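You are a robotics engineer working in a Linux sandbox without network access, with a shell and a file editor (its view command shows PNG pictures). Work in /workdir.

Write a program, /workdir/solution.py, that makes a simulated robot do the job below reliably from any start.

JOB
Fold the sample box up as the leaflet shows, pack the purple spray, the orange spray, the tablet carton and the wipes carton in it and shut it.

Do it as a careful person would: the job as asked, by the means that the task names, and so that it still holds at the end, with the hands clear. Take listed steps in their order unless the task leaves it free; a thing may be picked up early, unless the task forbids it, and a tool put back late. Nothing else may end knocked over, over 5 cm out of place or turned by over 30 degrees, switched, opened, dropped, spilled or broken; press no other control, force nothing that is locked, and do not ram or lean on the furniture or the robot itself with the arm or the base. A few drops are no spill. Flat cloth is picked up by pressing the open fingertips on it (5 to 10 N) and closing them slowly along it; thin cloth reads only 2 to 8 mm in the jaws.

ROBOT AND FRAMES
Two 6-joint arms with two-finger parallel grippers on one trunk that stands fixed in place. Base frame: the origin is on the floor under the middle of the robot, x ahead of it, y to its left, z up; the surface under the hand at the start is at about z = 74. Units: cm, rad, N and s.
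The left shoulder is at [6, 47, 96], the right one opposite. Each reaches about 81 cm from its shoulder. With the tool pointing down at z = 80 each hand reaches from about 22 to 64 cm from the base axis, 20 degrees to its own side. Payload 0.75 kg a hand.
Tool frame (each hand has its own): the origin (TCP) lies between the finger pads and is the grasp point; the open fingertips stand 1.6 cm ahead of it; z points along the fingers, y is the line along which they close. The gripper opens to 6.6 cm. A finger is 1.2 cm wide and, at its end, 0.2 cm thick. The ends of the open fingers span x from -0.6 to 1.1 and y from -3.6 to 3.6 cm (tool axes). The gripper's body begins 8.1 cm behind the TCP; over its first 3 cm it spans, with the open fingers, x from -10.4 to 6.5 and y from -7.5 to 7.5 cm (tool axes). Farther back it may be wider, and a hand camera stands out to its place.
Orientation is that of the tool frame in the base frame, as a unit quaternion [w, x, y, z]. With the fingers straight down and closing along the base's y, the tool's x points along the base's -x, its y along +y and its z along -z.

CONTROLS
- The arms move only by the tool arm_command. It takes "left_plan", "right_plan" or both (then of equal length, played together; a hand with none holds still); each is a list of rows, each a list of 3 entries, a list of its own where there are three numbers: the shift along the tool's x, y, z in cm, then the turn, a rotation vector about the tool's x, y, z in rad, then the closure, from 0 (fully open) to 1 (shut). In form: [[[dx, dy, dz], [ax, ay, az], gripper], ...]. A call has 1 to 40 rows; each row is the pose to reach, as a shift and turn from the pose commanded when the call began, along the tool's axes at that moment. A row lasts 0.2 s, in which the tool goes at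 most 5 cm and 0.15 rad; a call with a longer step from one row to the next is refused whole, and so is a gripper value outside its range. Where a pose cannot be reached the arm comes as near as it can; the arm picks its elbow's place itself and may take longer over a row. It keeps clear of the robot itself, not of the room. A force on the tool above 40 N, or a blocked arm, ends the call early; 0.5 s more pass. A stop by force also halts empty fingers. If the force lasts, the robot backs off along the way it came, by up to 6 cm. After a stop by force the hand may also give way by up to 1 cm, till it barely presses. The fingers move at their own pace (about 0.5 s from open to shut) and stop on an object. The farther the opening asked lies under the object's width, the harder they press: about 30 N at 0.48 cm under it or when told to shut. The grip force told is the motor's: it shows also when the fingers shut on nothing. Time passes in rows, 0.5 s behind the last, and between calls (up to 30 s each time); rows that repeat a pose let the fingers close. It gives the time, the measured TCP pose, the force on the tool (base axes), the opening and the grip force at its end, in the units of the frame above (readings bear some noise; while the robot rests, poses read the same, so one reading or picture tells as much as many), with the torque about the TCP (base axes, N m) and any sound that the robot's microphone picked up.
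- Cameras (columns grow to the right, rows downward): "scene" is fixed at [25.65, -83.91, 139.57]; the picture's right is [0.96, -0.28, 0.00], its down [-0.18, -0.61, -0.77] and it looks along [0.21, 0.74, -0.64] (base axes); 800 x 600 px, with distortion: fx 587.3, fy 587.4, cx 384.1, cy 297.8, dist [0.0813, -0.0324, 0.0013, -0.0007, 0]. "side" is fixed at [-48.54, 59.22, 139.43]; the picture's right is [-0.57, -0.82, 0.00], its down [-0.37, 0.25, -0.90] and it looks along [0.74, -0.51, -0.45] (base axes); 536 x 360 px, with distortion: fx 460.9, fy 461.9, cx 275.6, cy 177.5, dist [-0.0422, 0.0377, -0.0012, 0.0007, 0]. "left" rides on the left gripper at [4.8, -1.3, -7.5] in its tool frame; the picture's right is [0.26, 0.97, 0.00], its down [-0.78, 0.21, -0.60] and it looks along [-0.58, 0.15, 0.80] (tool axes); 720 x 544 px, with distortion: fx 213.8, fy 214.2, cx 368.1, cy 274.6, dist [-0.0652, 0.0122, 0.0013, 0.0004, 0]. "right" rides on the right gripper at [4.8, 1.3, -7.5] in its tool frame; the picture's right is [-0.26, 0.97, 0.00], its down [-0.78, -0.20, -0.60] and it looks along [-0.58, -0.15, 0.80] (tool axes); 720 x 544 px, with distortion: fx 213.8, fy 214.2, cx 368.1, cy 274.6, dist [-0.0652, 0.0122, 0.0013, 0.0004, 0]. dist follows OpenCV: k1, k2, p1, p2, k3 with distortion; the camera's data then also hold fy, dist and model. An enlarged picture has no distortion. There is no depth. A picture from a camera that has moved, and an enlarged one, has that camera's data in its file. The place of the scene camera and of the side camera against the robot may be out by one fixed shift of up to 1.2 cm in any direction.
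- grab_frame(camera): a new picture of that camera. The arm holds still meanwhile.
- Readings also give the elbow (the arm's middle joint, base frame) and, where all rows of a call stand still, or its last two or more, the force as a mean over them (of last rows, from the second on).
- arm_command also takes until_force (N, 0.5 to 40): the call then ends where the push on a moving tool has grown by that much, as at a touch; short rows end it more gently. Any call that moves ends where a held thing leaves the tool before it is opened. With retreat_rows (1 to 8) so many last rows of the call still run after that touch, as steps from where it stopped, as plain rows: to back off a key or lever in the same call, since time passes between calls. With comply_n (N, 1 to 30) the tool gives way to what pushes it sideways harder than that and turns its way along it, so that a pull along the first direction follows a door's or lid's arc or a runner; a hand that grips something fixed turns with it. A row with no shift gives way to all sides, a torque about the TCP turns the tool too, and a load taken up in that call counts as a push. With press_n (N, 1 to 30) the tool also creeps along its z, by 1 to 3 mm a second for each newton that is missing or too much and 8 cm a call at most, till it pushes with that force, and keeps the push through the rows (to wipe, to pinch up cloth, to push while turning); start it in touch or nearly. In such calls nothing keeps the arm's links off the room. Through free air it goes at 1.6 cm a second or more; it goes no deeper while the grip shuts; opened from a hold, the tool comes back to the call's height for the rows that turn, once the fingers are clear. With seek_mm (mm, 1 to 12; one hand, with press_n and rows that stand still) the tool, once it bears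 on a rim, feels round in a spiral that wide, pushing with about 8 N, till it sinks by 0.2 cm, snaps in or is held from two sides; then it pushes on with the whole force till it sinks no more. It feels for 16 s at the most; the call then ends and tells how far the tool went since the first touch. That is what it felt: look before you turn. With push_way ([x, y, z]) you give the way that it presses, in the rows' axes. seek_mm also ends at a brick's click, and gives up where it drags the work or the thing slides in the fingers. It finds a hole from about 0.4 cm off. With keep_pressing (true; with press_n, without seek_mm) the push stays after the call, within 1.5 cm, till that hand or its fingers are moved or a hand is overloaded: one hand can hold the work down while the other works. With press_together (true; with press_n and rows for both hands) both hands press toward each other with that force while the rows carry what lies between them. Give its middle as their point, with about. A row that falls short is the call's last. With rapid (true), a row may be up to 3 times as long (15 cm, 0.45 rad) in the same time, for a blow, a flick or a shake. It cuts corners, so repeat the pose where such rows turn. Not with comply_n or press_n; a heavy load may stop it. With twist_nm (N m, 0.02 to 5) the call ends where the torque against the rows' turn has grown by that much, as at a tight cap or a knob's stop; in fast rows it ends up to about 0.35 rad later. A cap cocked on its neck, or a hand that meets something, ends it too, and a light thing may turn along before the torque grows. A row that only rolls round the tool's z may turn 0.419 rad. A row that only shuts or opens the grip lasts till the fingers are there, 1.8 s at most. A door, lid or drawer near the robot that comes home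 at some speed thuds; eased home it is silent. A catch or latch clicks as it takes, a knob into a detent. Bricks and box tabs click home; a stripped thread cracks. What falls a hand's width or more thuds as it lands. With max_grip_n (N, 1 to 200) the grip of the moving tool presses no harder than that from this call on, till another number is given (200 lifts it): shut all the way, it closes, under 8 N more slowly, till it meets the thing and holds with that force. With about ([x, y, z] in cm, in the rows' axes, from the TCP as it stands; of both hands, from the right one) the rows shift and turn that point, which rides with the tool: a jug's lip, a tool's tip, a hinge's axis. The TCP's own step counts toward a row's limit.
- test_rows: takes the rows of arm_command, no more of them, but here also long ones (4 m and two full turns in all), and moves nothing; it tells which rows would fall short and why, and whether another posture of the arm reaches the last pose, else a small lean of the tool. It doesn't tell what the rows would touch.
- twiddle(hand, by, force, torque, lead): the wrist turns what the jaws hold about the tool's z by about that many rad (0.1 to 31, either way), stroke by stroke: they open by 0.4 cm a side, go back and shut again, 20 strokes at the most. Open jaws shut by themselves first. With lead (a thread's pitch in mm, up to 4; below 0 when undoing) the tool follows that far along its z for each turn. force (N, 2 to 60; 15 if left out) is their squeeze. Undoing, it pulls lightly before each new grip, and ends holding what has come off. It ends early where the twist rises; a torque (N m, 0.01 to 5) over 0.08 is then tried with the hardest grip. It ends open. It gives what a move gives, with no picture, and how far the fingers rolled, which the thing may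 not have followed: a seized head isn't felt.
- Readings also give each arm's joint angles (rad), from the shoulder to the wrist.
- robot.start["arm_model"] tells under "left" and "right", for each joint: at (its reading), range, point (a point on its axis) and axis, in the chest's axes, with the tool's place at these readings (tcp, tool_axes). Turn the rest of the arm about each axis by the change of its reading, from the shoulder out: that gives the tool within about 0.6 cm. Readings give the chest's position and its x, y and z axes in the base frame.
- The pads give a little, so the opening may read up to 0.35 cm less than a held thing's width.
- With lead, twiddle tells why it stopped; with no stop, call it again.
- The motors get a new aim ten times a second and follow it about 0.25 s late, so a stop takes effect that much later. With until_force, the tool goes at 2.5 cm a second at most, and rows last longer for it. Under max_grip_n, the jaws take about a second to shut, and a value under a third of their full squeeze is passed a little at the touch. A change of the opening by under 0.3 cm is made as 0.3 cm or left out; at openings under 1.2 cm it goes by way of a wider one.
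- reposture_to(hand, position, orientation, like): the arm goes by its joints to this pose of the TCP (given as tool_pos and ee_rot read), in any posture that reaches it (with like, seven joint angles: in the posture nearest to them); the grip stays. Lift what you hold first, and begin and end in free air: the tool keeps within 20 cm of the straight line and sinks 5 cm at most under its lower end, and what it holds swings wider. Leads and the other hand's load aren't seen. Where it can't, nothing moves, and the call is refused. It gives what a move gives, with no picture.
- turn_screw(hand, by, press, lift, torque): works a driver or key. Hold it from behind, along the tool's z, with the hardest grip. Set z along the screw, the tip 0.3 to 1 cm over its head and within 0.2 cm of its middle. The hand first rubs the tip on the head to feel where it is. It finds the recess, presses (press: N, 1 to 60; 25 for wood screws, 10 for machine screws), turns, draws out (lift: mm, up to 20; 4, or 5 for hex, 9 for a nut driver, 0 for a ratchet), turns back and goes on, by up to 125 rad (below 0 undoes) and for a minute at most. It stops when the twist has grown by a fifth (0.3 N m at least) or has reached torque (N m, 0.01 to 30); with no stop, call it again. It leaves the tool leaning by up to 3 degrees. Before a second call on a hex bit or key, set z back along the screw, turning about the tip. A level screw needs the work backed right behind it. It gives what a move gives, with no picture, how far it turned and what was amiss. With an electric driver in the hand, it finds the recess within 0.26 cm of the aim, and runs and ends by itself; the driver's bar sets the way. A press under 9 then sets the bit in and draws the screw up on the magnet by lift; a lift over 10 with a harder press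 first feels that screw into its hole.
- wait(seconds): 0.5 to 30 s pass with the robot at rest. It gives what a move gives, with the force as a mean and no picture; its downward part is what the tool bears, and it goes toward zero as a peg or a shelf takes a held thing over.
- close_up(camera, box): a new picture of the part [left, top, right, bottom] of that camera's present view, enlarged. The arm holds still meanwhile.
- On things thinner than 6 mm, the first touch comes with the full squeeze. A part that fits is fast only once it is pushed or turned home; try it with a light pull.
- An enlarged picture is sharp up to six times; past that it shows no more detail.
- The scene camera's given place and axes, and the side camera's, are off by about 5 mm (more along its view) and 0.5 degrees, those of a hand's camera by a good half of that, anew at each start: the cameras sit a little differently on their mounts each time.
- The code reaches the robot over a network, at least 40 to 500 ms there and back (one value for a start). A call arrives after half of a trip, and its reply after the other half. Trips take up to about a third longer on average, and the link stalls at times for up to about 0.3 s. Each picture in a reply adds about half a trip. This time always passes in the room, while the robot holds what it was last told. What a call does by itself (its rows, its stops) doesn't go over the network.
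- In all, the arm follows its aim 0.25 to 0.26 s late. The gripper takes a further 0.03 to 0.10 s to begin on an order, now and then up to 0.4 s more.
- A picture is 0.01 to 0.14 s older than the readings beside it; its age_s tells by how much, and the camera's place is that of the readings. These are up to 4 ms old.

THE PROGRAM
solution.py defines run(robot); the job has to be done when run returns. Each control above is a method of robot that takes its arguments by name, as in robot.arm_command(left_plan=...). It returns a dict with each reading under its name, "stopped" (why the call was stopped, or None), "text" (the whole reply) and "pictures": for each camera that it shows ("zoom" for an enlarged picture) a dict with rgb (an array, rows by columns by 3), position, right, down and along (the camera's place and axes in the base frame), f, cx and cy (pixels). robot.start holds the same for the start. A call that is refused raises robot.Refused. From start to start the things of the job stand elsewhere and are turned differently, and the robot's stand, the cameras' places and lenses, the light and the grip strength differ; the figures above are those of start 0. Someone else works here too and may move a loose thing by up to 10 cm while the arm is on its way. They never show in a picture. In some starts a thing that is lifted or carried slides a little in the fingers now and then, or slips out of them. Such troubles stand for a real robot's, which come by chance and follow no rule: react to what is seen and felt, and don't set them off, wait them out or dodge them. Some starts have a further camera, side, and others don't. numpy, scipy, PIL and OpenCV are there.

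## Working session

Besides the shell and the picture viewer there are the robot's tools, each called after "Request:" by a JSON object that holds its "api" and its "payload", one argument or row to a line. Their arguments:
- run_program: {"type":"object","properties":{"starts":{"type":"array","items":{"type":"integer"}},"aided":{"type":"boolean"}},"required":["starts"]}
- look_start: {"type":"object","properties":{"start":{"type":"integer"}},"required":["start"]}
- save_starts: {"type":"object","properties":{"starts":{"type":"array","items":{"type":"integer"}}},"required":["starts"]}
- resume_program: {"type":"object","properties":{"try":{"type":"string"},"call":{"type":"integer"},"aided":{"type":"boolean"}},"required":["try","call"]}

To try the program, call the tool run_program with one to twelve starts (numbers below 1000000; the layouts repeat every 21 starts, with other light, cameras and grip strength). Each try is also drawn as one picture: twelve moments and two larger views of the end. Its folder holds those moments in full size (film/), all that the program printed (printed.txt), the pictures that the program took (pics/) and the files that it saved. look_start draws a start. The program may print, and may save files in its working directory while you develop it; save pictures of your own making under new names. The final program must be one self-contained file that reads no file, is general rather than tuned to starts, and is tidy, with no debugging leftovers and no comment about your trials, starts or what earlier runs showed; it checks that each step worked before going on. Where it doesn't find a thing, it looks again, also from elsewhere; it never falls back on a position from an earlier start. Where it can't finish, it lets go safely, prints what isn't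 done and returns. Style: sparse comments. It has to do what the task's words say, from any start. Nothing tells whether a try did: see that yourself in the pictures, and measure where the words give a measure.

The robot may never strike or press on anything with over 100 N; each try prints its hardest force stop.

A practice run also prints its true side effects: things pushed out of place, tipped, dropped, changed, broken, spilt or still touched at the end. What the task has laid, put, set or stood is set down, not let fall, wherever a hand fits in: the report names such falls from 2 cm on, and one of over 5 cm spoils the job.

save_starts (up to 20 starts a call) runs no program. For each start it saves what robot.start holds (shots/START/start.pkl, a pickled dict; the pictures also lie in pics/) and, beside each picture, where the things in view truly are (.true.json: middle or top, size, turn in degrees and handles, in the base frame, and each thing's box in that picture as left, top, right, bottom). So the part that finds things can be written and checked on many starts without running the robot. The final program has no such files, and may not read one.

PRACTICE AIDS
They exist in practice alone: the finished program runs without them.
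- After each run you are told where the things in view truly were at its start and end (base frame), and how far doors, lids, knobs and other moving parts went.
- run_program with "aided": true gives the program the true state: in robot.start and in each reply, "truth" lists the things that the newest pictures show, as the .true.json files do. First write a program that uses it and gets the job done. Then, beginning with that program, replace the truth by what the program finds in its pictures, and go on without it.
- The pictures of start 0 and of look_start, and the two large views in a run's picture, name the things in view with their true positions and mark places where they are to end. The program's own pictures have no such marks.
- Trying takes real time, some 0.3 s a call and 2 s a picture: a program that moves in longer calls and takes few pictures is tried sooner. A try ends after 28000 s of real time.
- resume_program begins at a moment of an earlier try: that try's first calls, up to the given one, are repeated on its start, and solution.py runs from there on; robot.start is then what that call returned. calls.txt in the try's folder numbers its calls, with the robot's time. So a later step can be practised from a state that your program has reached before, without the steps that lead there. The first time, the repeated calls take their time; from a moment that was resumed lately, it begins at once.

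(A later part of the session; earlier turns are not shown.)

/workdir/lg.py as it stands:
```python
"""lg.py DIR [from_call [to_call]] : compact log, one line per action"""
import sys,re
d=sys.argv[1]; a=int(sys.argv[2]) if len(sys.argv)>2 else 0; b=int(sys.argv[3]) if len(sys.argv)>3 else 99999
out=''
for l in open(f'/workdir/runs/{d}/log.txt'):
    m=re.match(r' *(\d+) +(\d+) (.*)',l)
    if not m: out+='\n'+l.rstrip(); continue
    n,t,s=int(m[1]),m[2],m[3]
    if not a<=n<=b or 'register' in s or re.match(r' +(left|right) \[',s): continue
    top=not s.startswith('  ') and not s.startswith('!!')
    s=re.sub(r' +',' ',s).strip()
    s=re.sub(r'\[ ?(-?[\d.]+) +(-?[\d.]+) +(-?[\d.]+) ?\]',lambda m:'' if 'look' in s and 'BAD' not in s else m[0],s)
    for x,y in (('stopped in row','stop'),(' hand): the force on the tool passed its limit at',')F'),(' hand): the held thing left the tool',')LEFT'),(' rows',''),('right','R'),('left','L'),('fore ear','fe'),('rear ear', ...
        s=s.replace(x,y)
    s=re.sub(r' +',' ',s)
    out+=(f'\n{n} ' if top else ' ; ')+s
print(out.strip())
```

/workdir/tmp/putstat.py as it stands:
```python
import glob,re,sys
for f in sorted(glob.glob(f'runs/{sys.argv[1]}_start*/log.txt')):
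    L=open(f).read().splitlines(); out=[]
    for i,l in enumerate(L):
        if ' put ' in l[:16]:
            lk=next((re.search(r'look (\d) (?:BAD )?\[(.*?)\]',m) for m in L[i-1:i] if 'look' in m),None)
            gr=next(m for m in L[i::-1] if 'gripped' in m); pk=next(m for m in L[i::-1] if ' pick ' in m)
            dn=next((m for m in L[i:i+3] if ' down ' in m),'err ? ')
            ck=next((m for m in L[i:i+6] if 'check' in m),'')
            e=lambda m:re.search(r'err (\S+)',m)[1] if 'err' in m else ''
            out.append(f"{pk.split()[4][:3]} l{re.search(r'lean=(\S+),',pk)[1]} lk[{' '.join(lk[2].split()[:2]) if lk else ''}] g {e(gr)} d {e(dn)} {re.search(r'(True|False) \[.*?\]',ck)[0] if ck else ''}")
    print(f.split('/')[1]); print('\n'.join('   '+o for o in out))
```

```bash
cd /workdir && cat src/f_plan.py src/g_moves.py
```

```text
# ---------------------------------------------------------------- choosing and reaching a way to work

Option = namedtuple('Option', 'cost poses folds touches pin args team held', defaults=([], None, None, None, None))
Choice = namedtuple('Choice', 'hand option hold place')
PLATFORM_X, PLATFORM_TOP = 18.5, 88.5
WORK_X, WORK_Y = 58.0, -44.0
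LEANS = (0, 12, -12, 24, -24, 34, -34, 42, -42)
DOWN = frame(-UP, EY)
NOTHING = np.zeros((0, 3))


def other(hand):
    return HANDS[hand == 'left']


def attitudes(leans):
    """(lean, orientation) of a hand that points down, leaning and spun every way."""
    return [(lean, about([cosd(heading), sind(heading), 0], lean) @ about(UP, spin) @ DOWN) for lean in leans
            for heading in range(0, 360 if lean else 1, 45) for spin in range(0, 360, 45)]


def hand_corners(pose):
    return np.vstack([finger_corners(pose.w), HOUSING_POINTS]) @ pose.R.T + pose.p


def shifted(pose, by):
    return pose._replace(p=pose.p + by, push=(0, 0, 0))


def lifted(pose, height, load=NOTHING):
    """The pose raised till no part of the hand is lower than height, nor its load much lower."""
    lowest = min(hand_corners(pose)[:, 2].min(), (load @ pose.R[2]).min(initial=99) + pose.p[2] + 0.9)
    return shifted(pose, UP * max(0.0, height - lowest))


def hand_gap(pose, points):
    return min(housing_gap(pose, points), finger_gap(pose, points))


def standing(point, R, w=0.0):
    """The pose whose fingertips just stand on point."""
    pose = Pose(point - R @ [TIP_X, 0, TIP_Z], R, w)
    return shifted(pose, UP * (point[2] - (finger_corners(w) @ R[2]).min() - pose.p[2]))


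class Planner:
    """Picks the hands, their leans and, if need be, a better place for the box; takes the hands there."""

    def __init__(self, body):
        self.body = body
        self.box = self.home = self.table_edge = None
        self.goods, self.packed, self.things, self.platform = {}, {}, NOTHING, PLATFORM_X
        self.caution, self.failed, self.barred, self.nudge = 0.0, [], [], dict.fromkeys(HANDS, 0.0)

    def clear_height(self):
        return 7.8 if self.body.load else max(self.box.top, 4.0) + 2.5

    def hover(self, pose):
        return lifted(pose, self.clear_height())

    def clears_box(self, option):
        others = [n for n in PANELS if n not in option.touches]
        steps = list(zip(option.poses, option.folds))
        for pose, folds in (steps[0], steps[-1]):
            steps += [(blend(pose, self.hover(pose), f), folds) for f in (0.25, 0.5, 0.75)]
        for pose, folds in steps:
            box = self.box.folded(folds)
            raised = box.points(others)
            if ((HOUSING_POINTS @ pose.R[2]).min() + pose.p[2] < 1.3 or housing_gap(pose, box.points()) < 0.8
                    or finger_gap(pose, raised[raised[:, 2] > 0.5]) < 0.3):
                return False
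        return True

    def in_room(self, points, far=WORK_X):
        """Whether the points stay over the near part of the table or over ground that the blank has covered."""
        X, Y, height = self.home.local(points).T
        x, y = points[:, 0] - 0.4 * height, points[:, 1] + 1.3 * height
        return (((x < far) & (y > WORK_Y)) | ((X - 0.4 * height < 15.5) & (Y + 1.3 * height > -33.5) & (y > WORK_Y - 4))).all()

    def clears_room(self, poses):
        return all(self.in_room(hand_corners(pose)) and hand_gap(pose, self.things) > 0.5 for pose in poses)

    def peak(self, hand, poses):
        """The greatest force that will be read on the way through the poses."""
        arm = self.body.arm[hand]
        q = arm.solve(np.array([a.p for a in poses]), np.array([a.R for a in poses]))
        return arm.reading(q[1:], np.clip(np.diff(q, axis=0) / 0.002, -1, 1), np.array([a.push for a in poses[1:]])).max()

    def strain(self, hand, poses, origins, turns):
        """For each place of the box, how near the arm comes to its stops and to a stop by force (inf: beyond)."""
        arm = self.body.arm[hand]
        p, push = [np.array([getattr(a, part) for a in poses], float) @ turns.transpose(0, 2, 1) for part in ('p', 'push')]
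        q = arm.solve(p + origins[:, None], turns[:, None] @ np.array([a.R for a in poses]))
        slack, steps = arm.slack(q).min(1), np.diff(q, axis=1)
        cost, fit = np.full(len(q), np.inf), (slack > 0.06) & (np.abs(steps) < 2.0).all((1, 2))
        if fit.any():
            q, push, ways = q[fit], push[fit], np.clip(steps[fit] / 0.015, -1, 1)
            lesser = np.minimum(np.abs(push[:, :-1]), np.abs(push[:, 1:])) * np.sign(push[:, 1:])
            peak = np.hstack([arm.reading(q[:, :-1], ways, lesser), arm.reading(q[:, 1:], ways, push[:, 1:]),
                              arm.reading(q[:, [0, -1]], np.array([0, 1, -1, 0, 0.5, 0]), 0)]).max(1)
            cost[fit] = ((np.maximum(0.25 - slack[fit], 0) * 6) ** 2 + (np.maximum(peak + self.caution - 28, 0) / 4) ** 3
                         + np.where(peak < 40, 0, np.inf))
        return cost

    def places(self, shift):
        """Places for the box on ground that it has covered or toward the robot; it can be turned by a raised wall."""
        box, found = self.box, []
        outline = box.points()
        outline = np.vstack([outline[ConvexHull(outline[:, :2]).vertices], outline[::12]])
        yaws = [yaw for yaw in np.arange(shift[2] - 36, 37, 12) if self.raised_walls() and 5 < abs(yaw - box.yaw) < 42]
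        for x, y, yaw in itertools.product(np.arange(shift[0] - 14, 13, 2), np.arange(shift[1] - 12, 13, 3), [box.yaw] + yaws):
            there = Box(box.x + x, box.y + y, yaw, box.angles)
            points = there.world(outline)
            if any(np.linalg.norm(there.origin - a.origin) + abs(yaw - a.yaw) / 4 < 3.5 for a in self.barred):
                continue
            if ((x or y or yaw != box.yaw) and there.x > self.table_edge + 5 and points[:, 0].min() > 12
                    and points[:, 1].max() < max(self.home.y + 20, 12) and self.in_room(points)
                    and (not len(self.things) or cKDTree(self.things[:, :2]).query(points[:, :2])[0].min() > 1.5)):
                found.append(there)
        return found

    def raised_walls(self):
        return [mark for mark in '+-' if self.box.angles['side' + mark] > 66]

    def ranked(self, hand, options, places, toll):
        """(cost for each place of the box, option, its poses from hover to hover) of those in reach, the cheapest first."""
        origins, turns = np.array([box.origin for box in places]), np.array([box.R for box in places])
        found = []
        for option in options:
            poses = [self.hover(option.poses[0]), *option.poses, self.hover(option.poses[-1])]
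            cost = option.cost + toll + self.strain(hand, poses, origins, turns)
            cost += 3 * sum(hand == who and np.trace(R.T @ poses[0].R) > 2.97 for who, R in self.failed)
            if option.pin is not None:
                cost[turns[:, 0] @ option.pin + origins[:, 0] < self.table_edge + 1] = np.inf
            if np.isfinite(cost.min()):
                corners = np.vstack([hand_corners(pose) for pose in poses])
                low = corners[corners[:, 2] < PLATFORM_TOP - TABLE]
                cost[(low @ turns[:, 0].T).min(0, initial=99) + origins[:, 0] < self.platform] = np.inf
            if np.isfinite(cost.min()):
                found.append((cost, option, poses))
        return sorted(found, key=lambda entry: entry[0].min())

    def choose(self, options, hands=HANDS, holds=None, may_shift=True, besides=()):
        """The best way to do one of the options, with the other hand at one of the holds if any are given.

        It counts for a place of the box if the left hand can also do one of the options besides.
        """
        verdicts = {}
        cost, choice = self.search(options, hands, holds, [self.box], verdicts, besides=besides)
        for shift in itertools.product((0, 1), (0, 1.5), (0, 6)):
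            if cost > 2.5 + len(self.packed) and may_shift:
                choice = self.search(options, hands, holds, self.places(shift), verdicts, cost, besides)[1] or choice
            if choice:
                return choice
        raise Trouble('no hand can get there')

    def search(self, options, hands, holds, places, verdicts, best=np.inf, besides=()):
        if not places:
            return best, None
        toll = np.array([0 if box is self.box else 2 + 0.1 * np.linalg.norm(box.origin - self.box.origin)
                         + 0.02 * abs(box.yaw - self.box.yaw) for box in places])
        if besides:
            toll = np.min([toll + 20] + [cost for cost, *_ in self.ranked('left', besides, places, toll)], axis=0)
        pairs = []
        for hand in hands:
            work = self.ranked(hand, options, places, toll)
            rest = self.ranked(other(hand), holds, places, 0) if holds is not None and work else [(0 * toll, None, [])]
            costs = np.array([b[0] for b in rest]).reshape(-1, len(places))
            pairs += [(least, hand, a, b) for a in work for b, least in zip(rest, (a[0] + costs).min(1)) if least < best]

        def usable(option):
            if id(option) not in verdicts:
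                verdicts[id(option)] = option is None or self.clears_box(option)
            return verdicts[id(option)]

        choice, patience = None, 4000
        for least, hand, (cost, option, poses), (more, hold, held) in sorted(pairs, key=lambda pair: pair[0]):
            if least >= best or not patience:
                break
            if hold and hold.team != option.team or not (usable(option) and usable(hold)):
                continue
            patience -= 1
            if hold and any(hands_gap(a, b) < 2.0 for b in held[:2] for a in poses[:option.held][::-1]):
                continue
            cost = cost + more
            for k in np.argsort(cost)[:30]:
                if cost[k] < best and self.clears_room(places[k].poses(poses + held)):
                    best, choice = cost[k], Choice(hand, option, hold, places[k])
        return best, choice

    def go(self, hand, poses, step=2.0, **options):
        """Move through poses that are given in the box's frame."""
        self.body.move({hand: [a._replace(p=a.p + UP * self.nudge[hand]) for a in self.box.poses(poses)]}, step, **options)

    def route(self, hand, goal):
        """A way to a pose in free air, by the joints and over the box."""
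        arm = self.body.arm[hand]
        height = TABLE + (self.clear_height() if self.box else 15.0) - 0.3
        load = self.body.load.get(hand, NOTHING)
        start = lifted(self.body.pose(hand), height, load)
        a, b = arm.solve(start.p, start.R), arm.solve(goal.p, goal.R)
        if min(arm.slack(a), arm.slack(b)) < 0:
            raise Trouble(f'the {hand} arm cannot get over the box')
        steps = np.linspace(0, 1, int(np.abs(b - a).max() / 0.24) + 2)[1:-1]
        return [start] + [lifted(Pose(*arm.place(a + (b - a) * f), start.w + (goal.w - start.w) * f), height, load)
                          for f in steps] + [goal]

    def travel(self, hand, goal):
        arm, self.nudge[hand] = self.body.arm[hand], 0.0
        for tries_left in (2, 1, 0):
            self.body.rezero(hand)
            try:
                return self.body.move({hand: self.route(hand, goal)}, step=3.8, swing=0.125)
            except Stopped as why:
                if not tries_left or 'passed its limit' not in str(why):
                    raise
                print(why) #DEBUG
                self.draw_in(hand)
            finally:
                arm.trail = []

    def draw_in(self, hand):
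        """Raise the arm and bend it, one joint at a time, since their friction adds up in a stretched arm."""
        arm = self.body.arm[hand]
        for change in np.diag([0, -0.22, 0.26, 0, 0, 0])[1:3]:
            self.body.rezero(hand)
            self.body.move({hand: [Pose(*arm.place(arm.q + change * f), arm.want.w) for f in (0.25, 0.5, 0.75, 1)]}, 3.8)

    def park(self, hand):
        """Take the hand aside, with its camera on the work."""
        side = self.body.arm[hand].side
        goal = Pose(np.array([26.0, 36.0 * side, 97.0]), about(EY, -16) @ about(EX, -42 * side) @ DOWN)
        if np.linalg.norm(self.body.pose(hand).p - goal.p) > 3:
            self.travel(hand, goal)

    def make_way(self, hand, goal):
        there = self.body.pose(other(hand))
        if min(hands_gap(a, there) for a in self.route(hand, goal)) < 2.0:
            self.park(other(hand))

    def come_over(self, hand, pose):
        """Bring the hand over a pose that is given in the box's frame; the other one makes way if need be."""
        goal = self.box.poses([self.hover(pose)])[0]
        self.make_way(hand, goal)
        self.travel(hand, goal)


# ---------------------------------------------------------------- the moves that fold card

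PIN_FORCE, HOLD_FORCE, MOST_TILT = 22.0, 18.0, 46.0
YIELD, SET, MOST_BENT = 15.0, 0.62, 171.0
FRONT_CHAIN = ['front', 'rim', 'inner']
LOCKED = {'front': 90.0, 'rim': 79.0, 'inner': 100.0}


def rest_of(bent):
    """Where a crease comes to rest after it has been bent that far."""
    return SET * max(bent - YIELD, 0)


class Section:
    """A cut across a chain of parallel creases: s runs outward from the first one, h up from the table."""

    def __init__(self, chain, along, lean, side):
        self.chain, self.along, self.lean, self.side = chain, along, lean, side
        panel = PANELS[chain[0]]
        self.out = panel.out
        self.axis = np.cross(self.out, UP)
        self.foot = panel.hinge * [1, 1, 0] + self.axis * along
        last = PANEL_POINTS[chain[-1]] - self.foot
        self.lengths = np.diff([(PANELS[name].hinge - self.foot) @ self.out for name in chain]
                               + [(last[np.abs(last @ self.axis) < 0.8] @ self.out).max()])

    def faces(self, angles):
        """Points (panel, face, place along it, s and h) on the outer and the inner face of each panel."""
        a = np.cumsum([angles[name] for name in self.chain])
        ways, normals = np.column_stack([cosd(a), sind(a)]), np.column_stack([-sind(a), cosd(a)])
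        spans = ways * self.lengths[:, None]
        middles = (np.cumsum(spans, 0) - spans + [0, CARD / 2])[:, None] + np.linspace(0, 1, 49)[:, None] * spans[:, None]
        return np.stack([middles + normals[:, None] * face for face in (-CARD / 2, CARD / 2)], 1)

    def place(self, tip, tilt, w, force=0.0, finger=-1):
        """The pose with the inner (-1) or the outer (1) fingertip at tip."""
        R = about(self.axis, tilt) @ about(self.out, self.lean) @ frame(-UP, self.out * self.side)
        return tip_pose(self.foot + self.out * tip[0] + UP * tip[1], R, w, finger * self.side, -UP * force)

    @staticmethod
    def reach(points, tip, tilt):
        """How far points are from the inner fingertip along the jaws and up the finger."""
        s, h = (np.reshape(points, (-1, 2)) - tip).T
        return s * cosd(tilt) + h * sind(tilt), h * cosd(tilt) - s * sind(tilt)

    def width(self, points, tip, tilt):
        """The opening at which the outer finger touches."""
        across, up = self.reach(points, tip, tilt)
        return (across - TIP_THICK - FACE_LEAN * np.maximum(up, 0))[up > -0.05].max(initial=0)


class Stroke(Section):
    """One finger pins the panel beside a crease; the other takes the flap's edge and the hand rolls over the pin."""

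    def __init__(self, box, chain, goal, along, lean=0, side=1, dip=-3.0):
        super().__init__(chain, along, lean, side)
        self.name, self.start = chain[0], box.angles[chain[0]]
        faces = self.faces(box.angles)
        self.flat, self.extra = self.start < 7, 0.0
        self.level = dip if self.flat else -1.6
        self.pin = np.array([max(faces[..., 0].max() + (0.1 if self.flat else 0.8) - OPEN - TIP_THICK, 0.45 - self.lengths[0]), CARD])
        self.course = self.plan_course(max(goal, self.start + 2.0))
        self.bent = self.course[-1][0]

    def plan_course(self, goal):
        """(fold, tilt, opening) such that the edge never has to slide up the finger."""
        depth = self.reach(self.faces({self.name: self.start})[0, 0, -1], self.pin, self.level)[1][0]
        course, tilt = [], self.level
        for angle in np.linspace(self.start, goal, int((goal - self.start) / 4) + 2):
            faces = self.faces({self.name: angle})[0]
            span = faces[0, -1] - self.pin
            left = depth * np.interp(angle - self.start, (0, 50), (1, 0.85))
            sticking = np.degrees(np.arctan2(span[1], span[0]) - np.arcsin(min(left / np.hypot(*span), 1)))
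            if sticking > (31 if self.flat else 40 + 9 * (angle > 105)):
                break
            tilt = min(max(tilt, sticking, angle - 85), MOST_TILT)
            across, up = self.reach(faces, self.pin, tilt)
            if course and (across + FACE_LEAN * up)[up > 0].min(initial=9) < 0.5:
                break
            course.append((angle, tilt, self.width(faces, self.pin, tilt)))
        return course

    def pose(self, tilt, w, force=0.0, inward=0.0):
        return self.place(self.pin, tilt, w)._replace(push=-UP * force - self.out * inward)

    def beside(self, gap, force=0.0):
        """The outer fingertip stands on the table, that far from the flat flap's edge."""
        return self.place((self.lengths[0] + gap - OPEN - TIP_THICK, CARD), self.level, OPEN, force)

    def pressed(self, angle, tilt, w, tighter=0.0):
        """The push is least while the hand rolls far over, where the arm's friction adds most to it."""
        force = np.interp(angle, (70, 110), (PIN_FORCE - 1, 17)) + self.extra
        pose = self.pose(tilt, w, force, np.interp(angle, (20, 90), (3, 1.5)))
        return pose._replace(w=w - tighter)

    def way_out(self, w):
        tilt = self.course[-1][1]
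        if self.bent < 100:
            return [self.pose(tilt, min(w + more, OPEN), 12) for more in (0.3, 0.6, 0.9)]
        return [self.pose(tilt, max(w, 4.0), 10), self.pose(min(tilt, 26), OPEN, 6)]

    def option(self, cost, lean, side):
        self.lean, self.side = lean, side
        keys = [(self.start, self.level, OPEN), self.course[len(self.course) // 2], self.course[-1]]
        return Option(cost, [self.pressed(*key) for key in keys] + self.way_out(self.course[-1][2])[-1:],
                      [{self.name: a} for a in [key[0] for key in keys] + [max(rest_of(self.bent), self.start)]],
                      [self.name, PANELS[self.name].parent], self.foot + self.out * self.pin[0], (self.along, lean, side))


class Prise(Section):
    """The outer finger, leaning back like a ramp, slips under the front flap and lifts it."""
    TILT, DEPTH, RAMP = -40, 1.6, 54

    def __init__(self, along, lean, side):
        super().__init__(FRONT_CHAIN, along, lean, side)
        self.states = [{'front': a, 'rim': min(a / 2, 12), 'inner': min(a / 2, 12)} for a in np.linspace(7, 58, 13)]
        tips = [np.array([11.2, 0.15]), np.array([9.3, 0.15])]
        for state in self.states:
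            steep = max(sum(state.values()), self.RAMP)
            tips.append(self.faces(state)[-1, 0, -1] - self.DEPTH * np.array([cosd(steep), sind(steep)]) + [0.16, -0.13])
        self.poses = [self.place(tip, self.TILT, 5.0, finger=1) for tip in tips]
        self.states = [{}, {}] + self.states

    def option(self, cost, team):
        keys = [0, 1, 8, -1]
        return Option(cost, [self.poses[k] for k in keys], [self.states[k] for k in keys], FRONT_CHAIN, None, self, team=team)


class Roll(Section):
    """The inner finger takes the inner wall over; the outer one follows behind the front wall, at the gap."""
    # front fold, top fold, tilt, depth, gap, least opening, push
    KEYS = [(55, 25, -26, 1.6, -9, 0.3, 6), (86, 34, -24, 1.5, -9, 4.7, 6), (85, 64, -22, 1.3, 0.6, 6.0, 12),
            (84, 95, -16, 1.2, 0.6, 4.7, 13), (86, 122, -4, 1.2, 0.3, 0.3, 14), (89, 150, 5, 1.2, 0, 0.3, 8), (91, 180, 5, 1.2, 0, 0.3, 0)]

    def __init__(self, box, along, lean, side):
        super().__init__(FRONT_CHAIN, along, lean, side)
        front, top = box.angles['front'], box.angles['rim'] + box.angles['inner']
        if top < 68:
            keys = [(front, top, -26, 1.5, -9, 0.3, 0)] + [key for key in self.KEYS if key[0] + key[1] > front + top + 15]
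            self.states = [self.state(front, top)]
            self.poses = [shifted(self.over(*keys[0]), self.out * 1.2)]
        else:
            top = min(top, 140)
            keys = [(86, top, np.interp(top, (68, 122), (-34, -10)), 1.2, 0.2, 0.3, 0)] + [key for key in self.KEYS if key[1] > top + 5]
            self.states = [self.state(a, top) for a in (front, *np.linspace(front, 86, 5))]
            self.poses = [self.behind(state, 1.5 * (k == 0)) for k, state in enumerate(self.states)]
        for f in np.linspace(0, len(keys) - 1, 5 * len(keys) - 4):
            key = [np.interp(f, range(len(keys)), column) for column in zip(*keys)]
            self.poses.append(self.over(*key))
            self.states.append(self.state(*key[:2]))

    @staticmethod
    def state(front, top):
        return {'front': front, 'rim': min(0.75 * top, 90), 'inner': max(0.25 * top, top - 90)}

    def over(self, front, top, tilt, depth, gap, least, push):
        faces, steep = self.faces(self.state(front, top)), max(front + top, 112 + tilt)
        tip = faces[-1, 0, -1] - depth * np.array([cosd(steep), sind(steep)]) - [TIP_THICK * (steep > 180), 0]
        pose = self.place(tip, tilt, np.clip(self.width(faces, tip, tilt) + gap, least, OPEN))
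        return pose._replace(push=push * (UP * cosd(steep) - self.out * sind(steep)))

    def pinch(self, tilt, w=0.0):
        return self.place((-0.57, 1.6), tilt, 0.0)._replace(w=w)

    def behind(self, state, gap):
        """A top that is bent over already gives no hold, so the outer finger raises the wall."""
        steep = max(state['front'], Prise.RAMP)
        tip = self.faces(state)[0, 0, -1] - 1.2 * np.array([cosd(steep), sind(steep)]) + [0.16 + gap, -0.13]
        return self.place(tip, Prise.TILT, OPEN, finger=1)

    def option(self, cost):
        keys = [0, 5, *range(6, len(self.poses), 5)]
        return Option(cost, [self.poses[k] for k in keys], [self.states[k] for k in keys],
                      FRONT_CHAIN + ['fore ear+', 'fore ear-'], None, self)


def lid_state(total):
    back = np.interp(total, (50, 100), (50, 90)) if total > 50 else total
    return {'back': back, 'lid': total - back}


class Lift:
    """The hand takes a wing, which pivots between the fingertips, and draws the back wall up by it."""

    def __init__(self, box, mark, side, top, tilt):
        self.args, wing, sign = (mark, side, top, tilt), 'wing' + mark, int(mark + '1')
        self.states, self.poses = [], []
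        for f in np.linspace(0, 1, 19):
            state = {'back': box.angles['back'] * (1 - f) + top * f, 'lid': box.angles['lid'] * (1 - f) + 3 * f}
            point = box.folded(state).at(wing, [11.3 * sign, -19.8, CARD / 2])
            R = about(-EX, tilt * f - 10 * (1 - f)) @ frame(-UP, EX * side)
            outward = UP * sind(state['back']) - EY * cosd(state['back'])
            self.states.append(state)
            self.poses.append(Pose(point - R @ [TIP_X, 0, TIP_Z], R, 0.0, 2 * outward))

    def option(self, cost):
        keys = [0, 9, 18, 10]
        return Option(cost, [self.poses[k]._replace(w=2.5 * (k in (0, 10))) for k in keys], [self.states[k] for k in keys],
                      ['wing' + self.args[0]], None, self.args, team=self.args[2])


class Push(Section):
    """Shut fingers take the lid over from behind, then back the box while its flap is tucked in."""
    AJAR = 150

    def __init__(self, box, lean, side, tilt):
        super().__init__(['back', 'lid'], 0, lean, side)
        self.tilt, self.lid = tilt, box.angles['lid']
        self.start = np.clip(box.angles['back'] + self.lid - 9, 13, self.AJAR - 20)
        self.first = shifted(self.pose(self.start), self.out * 3.0)

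    def state(self, total):
        lid = max(lid_state(total)['lid'], self.lid)
        return {'back': total - lid, 'lid': lid}

    def pose(self, total, force=0.0):
        tilt = np.interp(total, (50, 110), (self.tilt, -32))
        steep, depth = max(total, 112 + tilt), np.interp(total, (40, 95, 118), (3.8, 3.0, 6.0))
        tip = self.faces(self.state(total))[1, 0, -1] - depth * np.array([cosd(steep), sind(steep)])
        return self.place(tip + [0.2 * sind(steep), 0], tilt, 0.0)._replace(
            push=force * (UP * cosd(total) - self.out * sind(total)))

    def sweep(self, start, end):
        return [self.pose(total, 2) for total in np.linspace(start, end, int((end - start) / 4) + 2)]

    def behind(self, s, h=4.2, force=0.0):
        return self.place((s, h), -32, 0.0)._replace(push=-self.out * force)

    def option(self, cost):
        keys = np.linspace(self.start, self.AJAR, 4).tolist()
        return Option(cost, [self.first] + [self.pose(a) for a in keys] + [self.behind(0.2)],
                      [{}] + [self.state(a) for a in keys + [self.AJAR]], ['back', 'lid', 'flap'], None, self)


class Tuck(Section):
    """The hand holds the box by its rim, then straddles the lid's edge and steers the flap in behind the front wall."""
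    TILT, SPAN, ON_FLAP = -29, 3.5, -30.6

    def __init__(self, box, lean, side, tilt):
        super().__init__(['front'], 0, lean, side)
        self.box, self.tilt, rest = box, tilt, box.angles['flap']
        self.rim = self.place((-0.35, 5.15), tilt, 0.0, HOLD_FORCE, finger=1)
        self.ready = self.place((4.0, 13.0), -40, self.SPAN, finger=1)
        self.catch = [self.pose(Push.AJAR, rest, gap=2.0), self.pose(Push.AJAR, rest), self.pose(Push.AJAR + 2, rest + 4, 2)]
        self.keys = [(Push.AJAR + 2, rest + 4, 2), (155, max(85, rest + 4), 4), (158, 104, 6), (168, 104, 6)]

    def pose(self, total, flap, force=0.0, gap=0.0):
        there = self.box.folded({**lid_state(total), 'flap': flap})
        _, y, h = there.at('flap', [0, self.ON_FLAP, -gap - TIP_THICK])
        return self.place((y - self.foot[1], h), self.TILT, self.SPAN, finger=1)._replace(push=there.frames['flap'][0][:, 2] * force)

    def on_lid(self, total, force=0.0, gap=0.0):
        _, y, h = self.box.folded(lid_state(total)).at('lid', [0, -25.3, -gap - 0.1])
        return self.place((y - self.foot[1], h), np.interp(total, (168, 171, 180), (self.TILT, -15, 4)), self.SPAN, force)

    def option(self, cost):
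        return Option(cost, [self.rim, self.ready, self.catch[0], self.pose(*self.keys[-1]), self.on_lid(180, 10)],
                      [{}] + [lid_state(Push.AJAR)] * 2 + [{**lid_state(total), 'flap': 108} for total in (168, 180)],
                      ['lid', 'flap', 'rim', 'front', 'inner'], None, self)


class Sweep:
    """One finger of the open hand takes an ear round; it begins low, so that the wall stays upright and the ear off the floor."""
    GOAL, TOP = 181.0, 4.7

    def __init__(self, ear, heading, lean, tilt, side):
        self.ear, self.end = ear, np.array([np.sign(PANELS[ear].hinge[0]), PANELS[ear].out[1], 1])
        self.heading, self.slant, self.side = heading, np.tan(np.radians([tilt, lean])), side

    def pose(self, box, angle, gap=0.0):
        heading, w = self.heading + min(angle, 0), np.interp(angle, (0, 60), (OPEN, 4.4))
        across = self.end * [(cosd(heading), sind(heading), 0), (-sind(heading), cosd(heading), 0)]
        R = frame(-UP - self.slant @ across, across[0] * self.side)
        tip, upper = np.split((FINGER[:8] + EY * w / 2) * [1, self.side, 1] @ R.T, 2)
        there, height = box.folded({self.ear: angle}), np.interp(angle, (25, 110), (1.1, 2.9))
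        point, outward = there.at(self.ear, self.end * [9.5 + height, 12.0, 0]), -there.frames[self.ear][0][:, 2]
        p = np.r_[point[:2] - tip.mean(0)[:2], height - tip[:, 2].min()]
        part = np.minimum((self.TOP - p[2] - tip[:, 2]) / (upper - tip)[:, 2], 1)
        shape = p + np.vstack([tip, tip + (upper - tip) * part[:, None], tip + UP * (self.TOP - height) * bool(gap)])
        return Pose(p + outward * (gap - ((shape - point) @ outward).min()), R, w)

    def course(self, box, count):
        """The ear's angles and the hand's poses, from just outside the ear on."""
        angles = np.linspace(box.angles[self.ear], self.GOAL, count)
        return angles, [self.pose(box, angle, 0.9 * (k == 0)) for k, angle in enumerate(angles)]

    def options(self, box, cost):
        (angles, poses), touches = self.course(box, 6), [self.ear, PANELS[self.ear].parent]
        gap = min(finger_gap(shifted(poses[0], UP * height), box.points(touches)) for height in (0, 1.8, 3.6))
        return [Option(cost, poses, [{self.ear: angle} for angle in angles], touches, None, self)] * bool(gap > 0.6)


def floor_holds(spots, folds=({},)):
    """Ways to press on the box's floor with shut fingers."""
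    return [Option((lean / 40) ** 2 + 0.2 * rank, [standing(np.array([*spot, CARD]), R)._replace(push=-UP * HOLD_FORCE)]
                   * len(folds), folds, pin=np.array([*spot, 0.0]))
            for rank, spot in enumerate(spots) for lean, R in attitudes((0, 18, 32, 44))]


def wall_grips(marks, tilt, w=5.0, height=2.0):
    """Ways to take a side wall between the fingers."""
    found = []
    for mark, along, lean, side in itertools.product(marks, (0, -3, 3), LEANS, (1, -1)):
        cut = Section(['side' + mark], along, lean, side)
        R = about(cut.axis, tilt) @ about(cut.out, lean) @ frame(-UP, cut.out * side)
        pose = standing(cut.foot - cut.out * height * sind(tilt) + UP * height, R)._replace(w=w)
        found.append(Option((lean / 30) ** 2, [pose, shifted(pose, UP * 3)], [{}], cut.chain, team=mark))
    return found
```

```bash
cd /workdir && for d in runs/099_start*; do echo "== $d"; python3 lg.py $(basename $d) | grep -oE '(!![^;]*|BAD[^;]*|LOST[^;]*|pressed [-0-9.]+[^;]*)' ; done; python3 tmp/putstat.py 099 | tail -30; ls runs/099_start36
```

```text
== runs/099_start29
!! stop 24 (R)F 40 N,of 24 
!! a move would fall short: L hand would fall short: row 2,3,4,5,6 (row 2: the arm would meet the robot's body
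pressed 0.03 (38.4,2.2,-1) back87 lid94 flap86 w+92 w-88 
!! the box is folded,packed and shut
== runs/099_start31
BAD [ 0.53 0.08 -0.16] {'s-': -12} (42.8,-19.5,-39) s-55
pressed -0.02 (34.1,-2.3,-12) back88 lid93 flap87 w+90 w-92 
!! the box is folded,packed and shut
== runs/099_start33
pressed 0.02 (32.6,-0.6,-12) back88 lid94 flap84 w+90 w-88 
!! the box is folded,packed and shut
== runs/099_start35
pressed 0.05 (31.7,-1.9,-11) back87 lid94 flap86 w+88 w-87 
!! the box is folded,packed and shut
== runs/099_start36
!! stop 17 (R)F 40 N,of 22 
!! the tablet carton is not between the fingers 
!! stop 4 (R)F 40 N,of 4 
pressed -0.03 (32.6,2.5,24) back6 lid-3 flap32 w+86 w-90 
LOST (32.6,2.5,24) lid-3 
!! the box cannot be made out 
LOST (32.6,2.5,24) lid-3 
!! the box cannot be made out
== runs/099_start38
!! stop 16 (R)F 40 N,of 21 
!! stop 4 (L)LEFT,of 4 
!! the wipes carton has slipped out of the fingers 
pressed 0.04 (32.2,-2.5,-12) back87 lid94 flap86 w+88 w-90 
!! the box is folded,packed and shut
== runs/099_start39
!! stop 22 (R)F 40 N,of 22 
!! a move would fall short: R hand would fall short: row 17,18,19,20,21,22,23,24,25 (row 17: the arm would meet the robot's body
!! stop 19 (R)F 40 N,of 25 
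pressed -0.00 (34.4,3.3,12) back88 lid94 flap86 w+94 w-89 
!! the box is folded,packed and shut
== runs/099_start40
pressed 0.07 (37.0,2.7,-1) back88 lid94 flap86 w+95 w-89 
!! the box is folded,packed and shut
   ora l0 lk[0.04 -0.22] g 0.1,-0.1,-0 d 0.3,-0.0,-0 True [ 1.16 -1.73  0.3 ]
   tab l-34 lk[0.03 -0.09] g -0.1,-0.3,0 d 0.4,1.0,-0 True [3.82 1.97 0.3 ]
   wip l-24 lk[0.01 -0.17] g -0.2,0.1,0 d 0.2,1.1,1 True [-3.59  2.2   0.3 ]
099_start35
   pur l0 lk[0.06 0.08] g 0.2,0.1,1 d 0.3,0.2,-1 True [ 0.17 -5.71  0.3 ]
   ora l12 lk[0.11 -0.02] g 0.2,0.0,1 d -0.3,0.3,1 True [-0.   -1.78  0.3 ]
   tab l0 lk[0.05 -0.06] g -0.1,0.2,1 d 0.3,1.3,-0 True [-3.77  2.18  0.3 ]
   wip l-24 lk[0.09 -0.07] g -0.2,-0.1,0 d -0.1,0.2,-0 True [3.69 2.53 0.3 ]
099_start36
   pur l0 lk[0.02 -0.09] g 0.1,-0.3,-1 d 0.9,-0.3,-1 True [-0.08 -5.54  0.3 ]
   ora l0 lk[-0. -0.14] g 0.7,-0.5,-2 d 0.6,-0.1,-0 True [ 1.16 -1.42  0.3 ]
   tab l0 lk[0.12 -0.17] g 0.9,-0.4,-0 d -0.2,1.4,-0 True [-3.73  1.81  0.3 ]
   wip l-12 lk[0.04 -0.09] g 0.6,-0.1,0 d -0.2,0.8,-0 True [3.96 1.97 0.3 ]
   pur l0 lk[0.03 0.09] g 0.6,-0.0,1 d 0.4,0.1,-0 True [ 1.57 -5.82  0.3 ]
099_start38
   pur l-12 lk[-0.1 -0.09] g -0.3,-0.2,2 d -0.0,0.2,1 True [ 0.2  -5.56  0.3 ]
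   ora l12 lk[-0. -0.22] g 0.0,-0.2,0 d -0.3,-0.0,1 True [ 1.56 -1.57  0.3 ]
   tab l12 lk[-0.02 0.01] g -0.2,0.2,0 d -0.3,1.0,1 True [-3.32  2.23  0.3 ]
   wip l-34 lk[0.03 -0.03] g -0.6,0.2,-1 d -0.7,0.4,-1 False [15.99 11.96  0.3 ]
   wip l12 lk[-0.08 -0.19] g -0.3,0.2,-1 d 0.1,1.2,-1 True [3.82 2.54 0.3 ]
099_start39
   pur l12 lk[-0.05 -0.13] g -0.6,0.2,1 d -0.5,0.2,1 True [-0.32 -5.44  0.3 ]
   ora l0 lk[-0. -0.06] g -0.5,0.1,2 d -0.4,0.4,1 True [-0.09 -1.57  0.3 ]
   tab l0 lk[-0.01 0.04] g -0.6,0.4,-1 d -0.9,1.3,0 True [-3.73  2.25  0.3 ]
   wip l0 lk[-0.01 -0.03] g -0.9,0.0,0 d -1.0,1.8,0 True [3.75 2.04 0.3 ]
099_start40
   pur l12 lk[0.05 -0.16] g -0.3,-0.3,0 d -0.7,-0.0,-0 True [ 0.12 -5.5   0.3 ]
   ora l-12 lk[-0.19 -0.27] g -0.3,0.2,-2 d -0.3,0.0,-1 True [ 0.25 -1.53  0.3 ]
   tab l-24 lk[0.08 -0.21] g -0.5,0.2,-1 d -0.7,-0.2,-1 True [3.82 2.76 0.3 ]
   wip l0 lk[0.05 0.08] g -0.7,-0.3,0 d -0.5,0.8,-0 True [-3.52  2.45  0.3 ]
calls.txt
dump.pkl
film
film.png
log.txt
pics
printed.txt
solution.py
```

```bash
cd /workdir && python3 lg.py 099_start38 | grep -A3 -B1 "LEFT" | cut -c1-900; echo; python3 lg.py 099_start39 | grep -E '!!' | cut -c1-500; echo; python3 lg.py 099_start29 | grep -E '!!' | cut -c1-500; cat src/e_goods.py | head -60; cat exp/hybrid.py | head -120
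```

```text
1266 put [-3.64 3.17 0.3 ] 90 cost 0.0 op 3.92 err 0.0,-0.3,-0 true 29.1,3.0,81.1,-102 tilt 3 ; down 0.52 off [0.23 0.05] [ 0.43 -0.44] op 3.95 err -0.3,1.0,1 true 29.4,1.7,75.4,-103 tilt 0 ; check tablet carton True [-3.32 2.23 0.3 ] 90 err -0.1,-0.0,0 true 29.3,1.7,75.4,-103 tilt 0 ; check wipes carton False [28.06 19.19 0.3 ] 65 err -0.2,0.1,-2 true 63.8,11.3,75.0,54 tilt 0
1289 pick L wipes carton (Grip(spin270,lean-34,along-1.2,width6.0),0) err -0.4,0.2,0 true 63.8,11.3,75.0,54 tilt 0 ; between True err -0.4,0.4,-2 true 63.8,11.3,75.0,54 tilt 0 ; mL-0.30 [ 0.18 -0.13] ; gripped 5.88 7.6N [-0.24 0.03] err -0.3,0.2,0 true 63.7,11.3,75.0,54 tilt 0 ; !! stop 4 (L)LEFT,of 4 ; lk4 {'fe+': -6,'fe-': -6} (32.3,-2.5,-12) ; !! the wipes carton has slipped out of the fingers ; check wipes carton False [26.07 20.91 0.3 ] 65 err -0.1,0.2,0 true 62.1,12.3,75.0,53 tilt 0
1320 pick L wipes carton (Grip(spin270,lean-34,along0,width6.0),-10) err -0.3,0.2,-1 true 62.1,12.3,75.0,53 tilt 0 ; between True err -0.3,0.3,-2 true 62.1,12.3,75.0,53 tilt 0 ; mL-0.28 [-0.01 -0.04] ; gripped 6.09 8.0N [ 0.1 -0.13] err -0.6,0.2,-1 true 62.4,12.3,75.1,53 tilt 1 ; lk2 {'fe+': -7,'fe-': -5} (32.3,-2.5,-12)
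1339 put [15.48 12.12 0.3 ] 13 cost 20.8 op 6.09 err -0.4,0.4,-1 true 50.4,5.6,82.0,1 tilt 10 ; down -0.55 off [0.17 0.18] [0.16 0.15] op 6.02 err -0.7,0.4,-1 true 50.7,5.6,75.3,1 tilt 5 ; check wipes carton False [15.99 11.96 0.3 ] 14 err -0.0,0.1,0 true 50.5,5.6,75.0,1 tilt 0
1361 pick L wipes carton (Grip(spin90,lean12,along0,width6.0),-10) err -0.2,0.1,-1 true 50.5,5.6,75.0,1 tilt 0 ; between True err -0.1,0.0,0 true 50.5,5.6,75.0,1 tilt 0 ; mL-0.31 [ 0.09 -0.18] ; gripped 6.09 7.0N [ 0.22 -0.34] err -0.3,0.2,-1 true 50.6,5.5,75.0,1 tilt 0 ; lk2 {'fe+': -6,'fe-': -5} (32.3,-2.5,-12)

197 S R s+ (5.5,-12,-1) p81 k30 dip -3.0 ; m-0.06 [-0.1 0.03] ; !! stop 22 (R)F 40 N,of 22 ; lk2 (30.9,-11.1,17) s+41
297 S R s+ (0,0,-1) p165 k25 dip -3.7 ; m0.02 [-0.07 0.1 ] ; !! a move would fall short: R hand would fall short: row 17,18,19,20,21,22,23,24,25 (row 17: the arm would meet the robot's body; short by 0.4 cm and 0.017 rad; another posture of the arm reaches the last pose) ; lk3 (27.5,-12.6,1) s+75 fe+0 re+0 ; lk2 (31.4,-9.5,-12) s+75
1289 S R flap (3,12,-1) p83 k33 dip -3.0 ; m-0.20 [-0.31 -0.06] ; !! stop 19 (R)F 40 N,of 25 ; lk2 {'rim': -9} (44.3,-6.5,23) flap22 ; lk1 {'rim': -9} (44.3,-6.5,23) ; lk1 {'rim': -9} (40.5,-6.6,36)
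1647 push 0 -45 12 -46 (34.4,3.1,12) back25 lid-1 flap58 re+92 re-89 w+94 w-89 ; mL-0.07 [ 0.06 -0.27] ; ajar (34.4,3.1,12) back90 lid60 flap58 w+94 w-89 ; caught (34.4,3.2,12) back90 lid63 flap59 ; tuck [0. 0. 0.] (34.4,3.2,12) back89 lid70 flap107 ; tuck [0. 0. 0.] (34.4,3.2,12) back89 lid80 flap103 ; rolled (34.4,3.2,12) back88 lid88 flap91 ; pressed -0.00 (34.4,3.3,12) back88 lid94 flap86 w+94 w-89 ; lk2 {'rim': -18,'i': 13} (34.4,3.3,12) lid94 ; !! the box is folded,packed and shut

228 S R s+ (0,12,-1) p165 k29 dip -3.0 ; m-0.03 [-0.18 -0.02] ; !! stop 24 (R)F 40 N,of 24 ; lk2 (40.6,-6.0,-20) s+89 fe+-38 re+-38 ; lk2 (38.8,-8.7,-36) s+88
781 roll L -42 ; m-0.10 [-0.28 0.03] ; op 0.21 0N (37.3,-10.5,0) f55 rim14 i13 ; op 4.63 0N (37.3,-10.5,0) f91 rim11 i9 ; !! a move would fall short: L hand would fall short: row 2,3,4,5,6 (row 2: the arm would meet the robot's body; short by 0.4 cm and 0.0 rad; no clear posture reaches the last pose from here; it does with the tool turned by [0.0,-0.244,0.105] rad about the base axes) ; lk3 {'rim': -7,'i': 6} (37.4,-10.4,0) f46 rim1 i1 s+88 s-90 ; lk1 {'rim': -7,'i': 6} (37.4,-10.4,0) ; lk2 {'r
1508 push 0 -55 0 -46 (38.4,2.3,-1) back26 lid-1 flap57 re+90 re-88 w+92 w-87 ; mL-0.07 [ 0.15 -0.01] ; ajar (38.4,2.2,-1) back90 lid61 flap57 w+92 w-88 ; caught (38.4,2.2,-1) back90 lid63 flap59 ; tuck [0. 0. 0.] (38.4,2.3,-1) back90 lid67 flap105 ; tuck [ 0. 0. -0.04] (38.5,2.3,-1) back90 lid77 flap102 ; resent 4 ; rolled (38.4,2.2,-1) back87 lid90 flap89 ; pressed 0.03 (38.4,2.2,-1) back87 lid94 flap86 w+92 w-88 ; lk2 {'rim': -6,'i': 4,'s-': 5,'w-': -8} (38.4,2.2,-1) lid94 ; !! the box is fol
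# ---------------------------------------------------------------- the goods

Kind = namedtuple('Kind', 'name colour size grasp squeeze')
KINDS = [Kind('purple spray', 'purple', (11.6, 3.1, 3.1), -2.2, 18), Kind('orange spray', 'orange', (11.6, 3.1, 3.1), -2.2, 18),
         Kind('tablet carton', 'green', (6.0, 4.0, 2.2), 0.0, 8), Kind('wipes carton', 'blue', (6.0, 4.5, 2.0), 0.0, 8)]
# log(red / green) and log(blue / green)
PALETTE = {'white': (0, 0), 'card': (0.18, -0.22), 'wall': (-0.17, 0.08), 'teal': (-0.6, 0.04), 'yellow': (0.04, -0.4),
           'orange': (0.4, -0.48), 'purple': (0.1, 0.28), 'green': (-0.36, -0.2), 'blue': (-0.34, 0.34), 'salmon': (0.21, -0.1)}
SHADE = {name: index + 1 for index, name in enumerate(PALETTE)}
BLURRED = [('blue', 'wall'), ('green', 'wall'), ('green', 'teal'), ('orange', 'yellow'), ('yellow', 'orange'), ('white', 'wall'),
           ('salmon', 'card'), ('salmon', 'white')]
WORTH = np.pad([[(1.5 if drawn == seen else 0 if (drawn, seen) in BLURRED else -0.6) * (0.4 if drawn == 'white' else 1)
                 for seen in PALETTE] for drawn in PALETTE], (1, 0))


def rod(start, end, radius, count=2):
    return np.array([(x, radius * cosd(a), 1.55 + radius * sind(a)) for x in np.linspace(start, end, count) for a in range(0, 360, 30)])


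@functools.cache
def parts_of(kind):
    """(corners, shade) of the convex parts that show; x runs along the thing from its middle, z up from its underside."""
    length, width, height = kind.size
    if width == height:
        cuts, shades = (-5.7, -3.8, -3.55, -1.5, -0.6, 0.35), ('yellow', kind.colour, 'white', kind.colour, 'yellow')
        return [(rod(a, b, 1.3 if shade == 'yellow' else 1.5), SHADE[shade]) for a, b, shade in zip(cuts, cuts[1:], shades)] + [
            (rod(1.2, 5.4, 0.8), SHADE['purple' if kind.colour == 'purple' else 'salmon'])]
    return [(block((-length / 2, length / 2), (-width / 2, width / 2), (0, height)), SHADE[kind.colour]),
            (block((-2.5, 2.5), (-0.35 * width, 0.35 * width), (height,)), SHADE['white'])]


@functools.cache
def cloud_of(kind):
    length, width, height = kind.size
    if width == height:
        return np.vstack([rod(-5.8, 0.6, 1.55, 10), rod(1.2, 5.8, 1.05, 7)])
    return block(np.linspace(-length, length, 11) / 2, np.linspace(-width, width, 8) / 2, (0, height / 2, height))


class Item(namedtuple('Item', 'kind x y yaw')):
    """One of the goods where it lies: on the table, the rest or the box's floor, which are all within 3 mm of BASE."""
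    BASE = TABLE + CARD

    @property
    def round(self):
        return self.kind.size[1] == self.kind.size[2]

    @property
    def origin(self):
        return np.array([self.x, self.y, self.BASE])

    def world(self, points):
        return np.asarray(points) @ about(UP, self.yaw).T + self.origin

    def points(self):
        return self.world(cloud_of(self.kind))

    def ground(self):
        """The item and, under a spray, its part of the rest."""
        return np.vstack([self.points(), self.world(block(range(-6, 7), (-3.3, -2, 2, 3.3)[:4 * self.round], (0.3,)).reshape(-1, 3))])


# ================= debugging harness (truth-checked vision, logging, dumps)
import pickle, time, builtins
TRUE = {'front': 'front wall', 'rim': 'wall top', 'inner': 'inner wall', 'back': 'back wall', 'lid': 'lid', 'flap': 'lid flap'}
for m, sd in (('+', 'left'), ('-', 'right')):
    TRUE.update({'side' + m: sd + ' side', 'fore ear' + m: sd + ' front ear', 'rear ear' + m: sd + ' back ear', 'wing' + m: sd + ' lid wing'})
np.set_printoptions(precision=2, suppress=True, linewidth=200)
ALL_VIEWS, OVERRIDE = False, False
class Spy:
    def __init__(s, robot):
        s.robot, s.start, s.Refused, s.T, s.t, s.n = robot, robot.start, robot.Refused, {}, 0, 0
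        s.mock = type(robot).__name__ == 'Mock'; s.take(robot.start)
    def take(s, r):
        s.T.update({t['name']: t for t in r.get('truth', [])}); s.t = r.get('time_s', s.t)
        for p in r.get('pictures', {}).values(): p['call'] = s.n
    def __getattr__(s, name):
        def call(**k):
            s.n += 1; r = getattr(s.robot, name)(**k); s.take(r); return r
        return call
def true_box():
    T = SPY.T
    if 'sample box' not in T: return None
    return Box(*T['sample box']['centre'][:2], wrap(T['sample box']['yaw'] - 180), {k: T.get('sample box ' + n, {'now': 0})['now'] for k, n in ((k, TRUE[k]) for k in CREASES)})
def true_item(kind):
    g = SPY.T.get(kind.name)
    return g and Item(kind, *g['centre'][:2], g['yaw'] + 90 * bool(kind.grasp))
def brief(box, names=None):
    return f'({box.x:.1f},{box.y:.1f},{box.yaw:.0f}) ' + ' '.join(f'{k}={v:.0f}' for k, v in box.angles.items() if (k in names if names is not None else abs(v) > 1))
def note(text, names=None, item=None):
    if names is not None and true_box(): text += ' | ' + brief(true_box(), names)
    if item and true_item(item.kind):
        g = true_item(item.kind); text += f" | err {item.x - g.x:.1f},{item.y - g.y:.1f},{wrap(item.yaw - g.yaw, 360 if g.round else 180):.0f} true {g.x:.1f},{g.y:.1f},{SPY.T[g.kind.name]['centre'][2]},{g.yaw:.0f} tilt {SPY.T[g.kind.name]['tilt']}"
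    with open('log.txt', 'a') as f: f.write(f'{SPY.n:4d} {SPY.t:4.0f} {text}\n')
def print(*a):
    note('!! ' + ' '.join(map(str, a))[:300])
    if str(a[0]).startswith('the box is') or 'not done' in str(a[0]): builtins.print(*a)
def dump(what):
    with open('dump.pkl', 'ab') as f: pickle.dump(what, f)
def recipe(v):
    return dict(v.recipe, slack=v.slack)
PlainEyes = Eyes
class Eyes(PlainEyes):
    def view(self, camera, picture=None):
        picture = picture or self.robot.grab_frame(camera=camera)['pictures'][camera]
        v = super().view(camera, picture)
        v.recipe = dict(camera=camera, call=picture.get('call'), white=self.white[camera], R=v.R, t=v.t, parts=self.robot_parts(camera), q=camera in HANDS and self.body.arm[camera].q)
        return v
    def debug(self, what):
        if true_box():
            note(f'home {brief(self.plan.box)}', [])
    def survey(self):
        if SPY.mock:
            self.plan.home = self.plan.box = true_box(); self.plan.table_edge = SPY.robot.edge
            for h in HANDS:
                self.plan.park(h)
                for pose in self.lookouts(h, 11): self.visit(h, pose)
                self.plan.park(h)
            return
        super().survey()
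        def tell():
            note(f'surveyed {brief(self.plan.box)} {self.plan.box.yaw:.2f} edge {self.plan.table_edge} fixed {list(self.fixed)} n {[self.sighted(h) for h in HANDS]} misfit {np.sqrt((self.misfit[39:] ** 2).mean()):.2f}', [])
            for h in HANDS: note(f'   {h} {self.errors[h] * np.repeat([57.3, 57.3, 1, 57.3, 1, 57.3], 3)}')
        tell()
        dump(dict(what='survey', errors=dict(self.errors), fixed=self.fixed, home=vars(self.plan.home), edge=self.plan.table_edge, sightings=[tuple(s) for s in self.sightings], truth=true_box() and vars(true_box())))
    def look(self, hand, changed=()):
        if SPY.mock:
            if 'front' in changed and 'rim' in changed and self.plan.box.angles['front'] > 45:
                self.rolls = getattr(self, 'rolls', 0) + 1
                if self.rolls > 1: self.plan.box, self.body.clicks = self.plan.box.folded(LOCKED), 2
            if len(changed) == 3 and changed[0] in SIDES and abs(self.plan.box.angles[changed[1]]) < 5: self.plan.box = self.plan.box.folded({n: np.random.uniform(-42, -15) for n in changed[1:]})
            self.plan.box = self.plan.box.stepped(np.random.randn(17) * np.array([0.1] * 3 + [1.0 if n in changed else 0.05 for n in CREASES]) * SPY.robot.noise)
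            return
        guess, cache, lost = self.plan.box, [], None
        def tap(source):
            def views(hand):
                for v in source(self, hand):
                    cache.append(v); yield v
            return views
        self.views, self.fresh_views = tap(PlainEyes.views), tap(PlainEyes.fresh_views)
        try: super().look(hand, changed)
        except Trouble as why: lost = why
        used = len(cache)
        got, true = self.plan.box, true_box()
        dump(dict(what='look', guess=(guess.x, guess.y, guess.yaw, guess.angles), true=true and (true.x, true.y, true.yaw, true.angles), changed=list(changed), clutter=self.clutter(), views=[recipe(v) for v in cache], used=used))
        if lost:
            note(f'   look {used} LOST', changed); raise lost
        if not true: return note(f'   look {used} {brief(got, changed)}')
        err = np.array([got.x - true.x, got.y - true.y, got.yaw - true.yaw]) - self.bias
        off = {n: round(got.angles[n] - true.angles[n]) for n in CREASES if abs(got.angles[n] - true.angles[n]) > 4}
        bad = np.abs(err[:2]).max() > 0.5 or abs(err[2]) > 2
        if changed or bad or off: note(f'   look {used} {"BAD " * bool(bad)}{err} {off or ""}', changed)
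    def bias(self):
        home, true = self.plan.home, self.true_home
        return np.array([home.x - true.x, home.y - true.y, home.yaw - true.yaw])
    def __init__(self, planner):
        super().__init__(planner); self.true_home = true_box()
plain_spot, plain_run = spot, run
def spot(views, kind):
    if SPY.mock: return SPY.robot.items.setdefault(kind, true_item(kind))
    item = plain_spot(views, kind)
    dump(dict(what='spot', kind=kind.name, got=item and tuple(item[1:]), true=SPY.T.get(kind.name), views=[recipe(v) for v in views]))
    return item
def run(robot):
    global SPY
    SPY = Spy(robot)
    if SPY.mock:
        plain_put, plain_forget = Packer.placing, Packer.forget_load
        def placing(self, *a):
            r = plain_put(self, *a); self.slot = r[1] and r[1].args; return r
        def forget(self):
            it = self.slot; d = self.plan.box.R @ EY * max(self.plan.box.local(it.points())[:, 1].max() - 5.4, 0) * self.within(it, 8.2, 7.3, 6.95)
            robot.items[self.held[1]] = it._replace(x=it.x - d[0], y=it.y - d[1]); plain_forget(self)
        Packer.placing, Packer.forget_load, Packer.has = placing, forget, lambda *a: True
        Eyes.view = lambda *a: None; Worker.too_high = lambda *a: 0.0; Worker.astray = lambda *a: np.zeros(3)
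    try: plain_run(SPY)
    except Exception:
        import traceback
        note('CRASH ' + traceback.format_exc()); builtins.print('CRASH', traceback.format_exc().splitlines()[-1])
```

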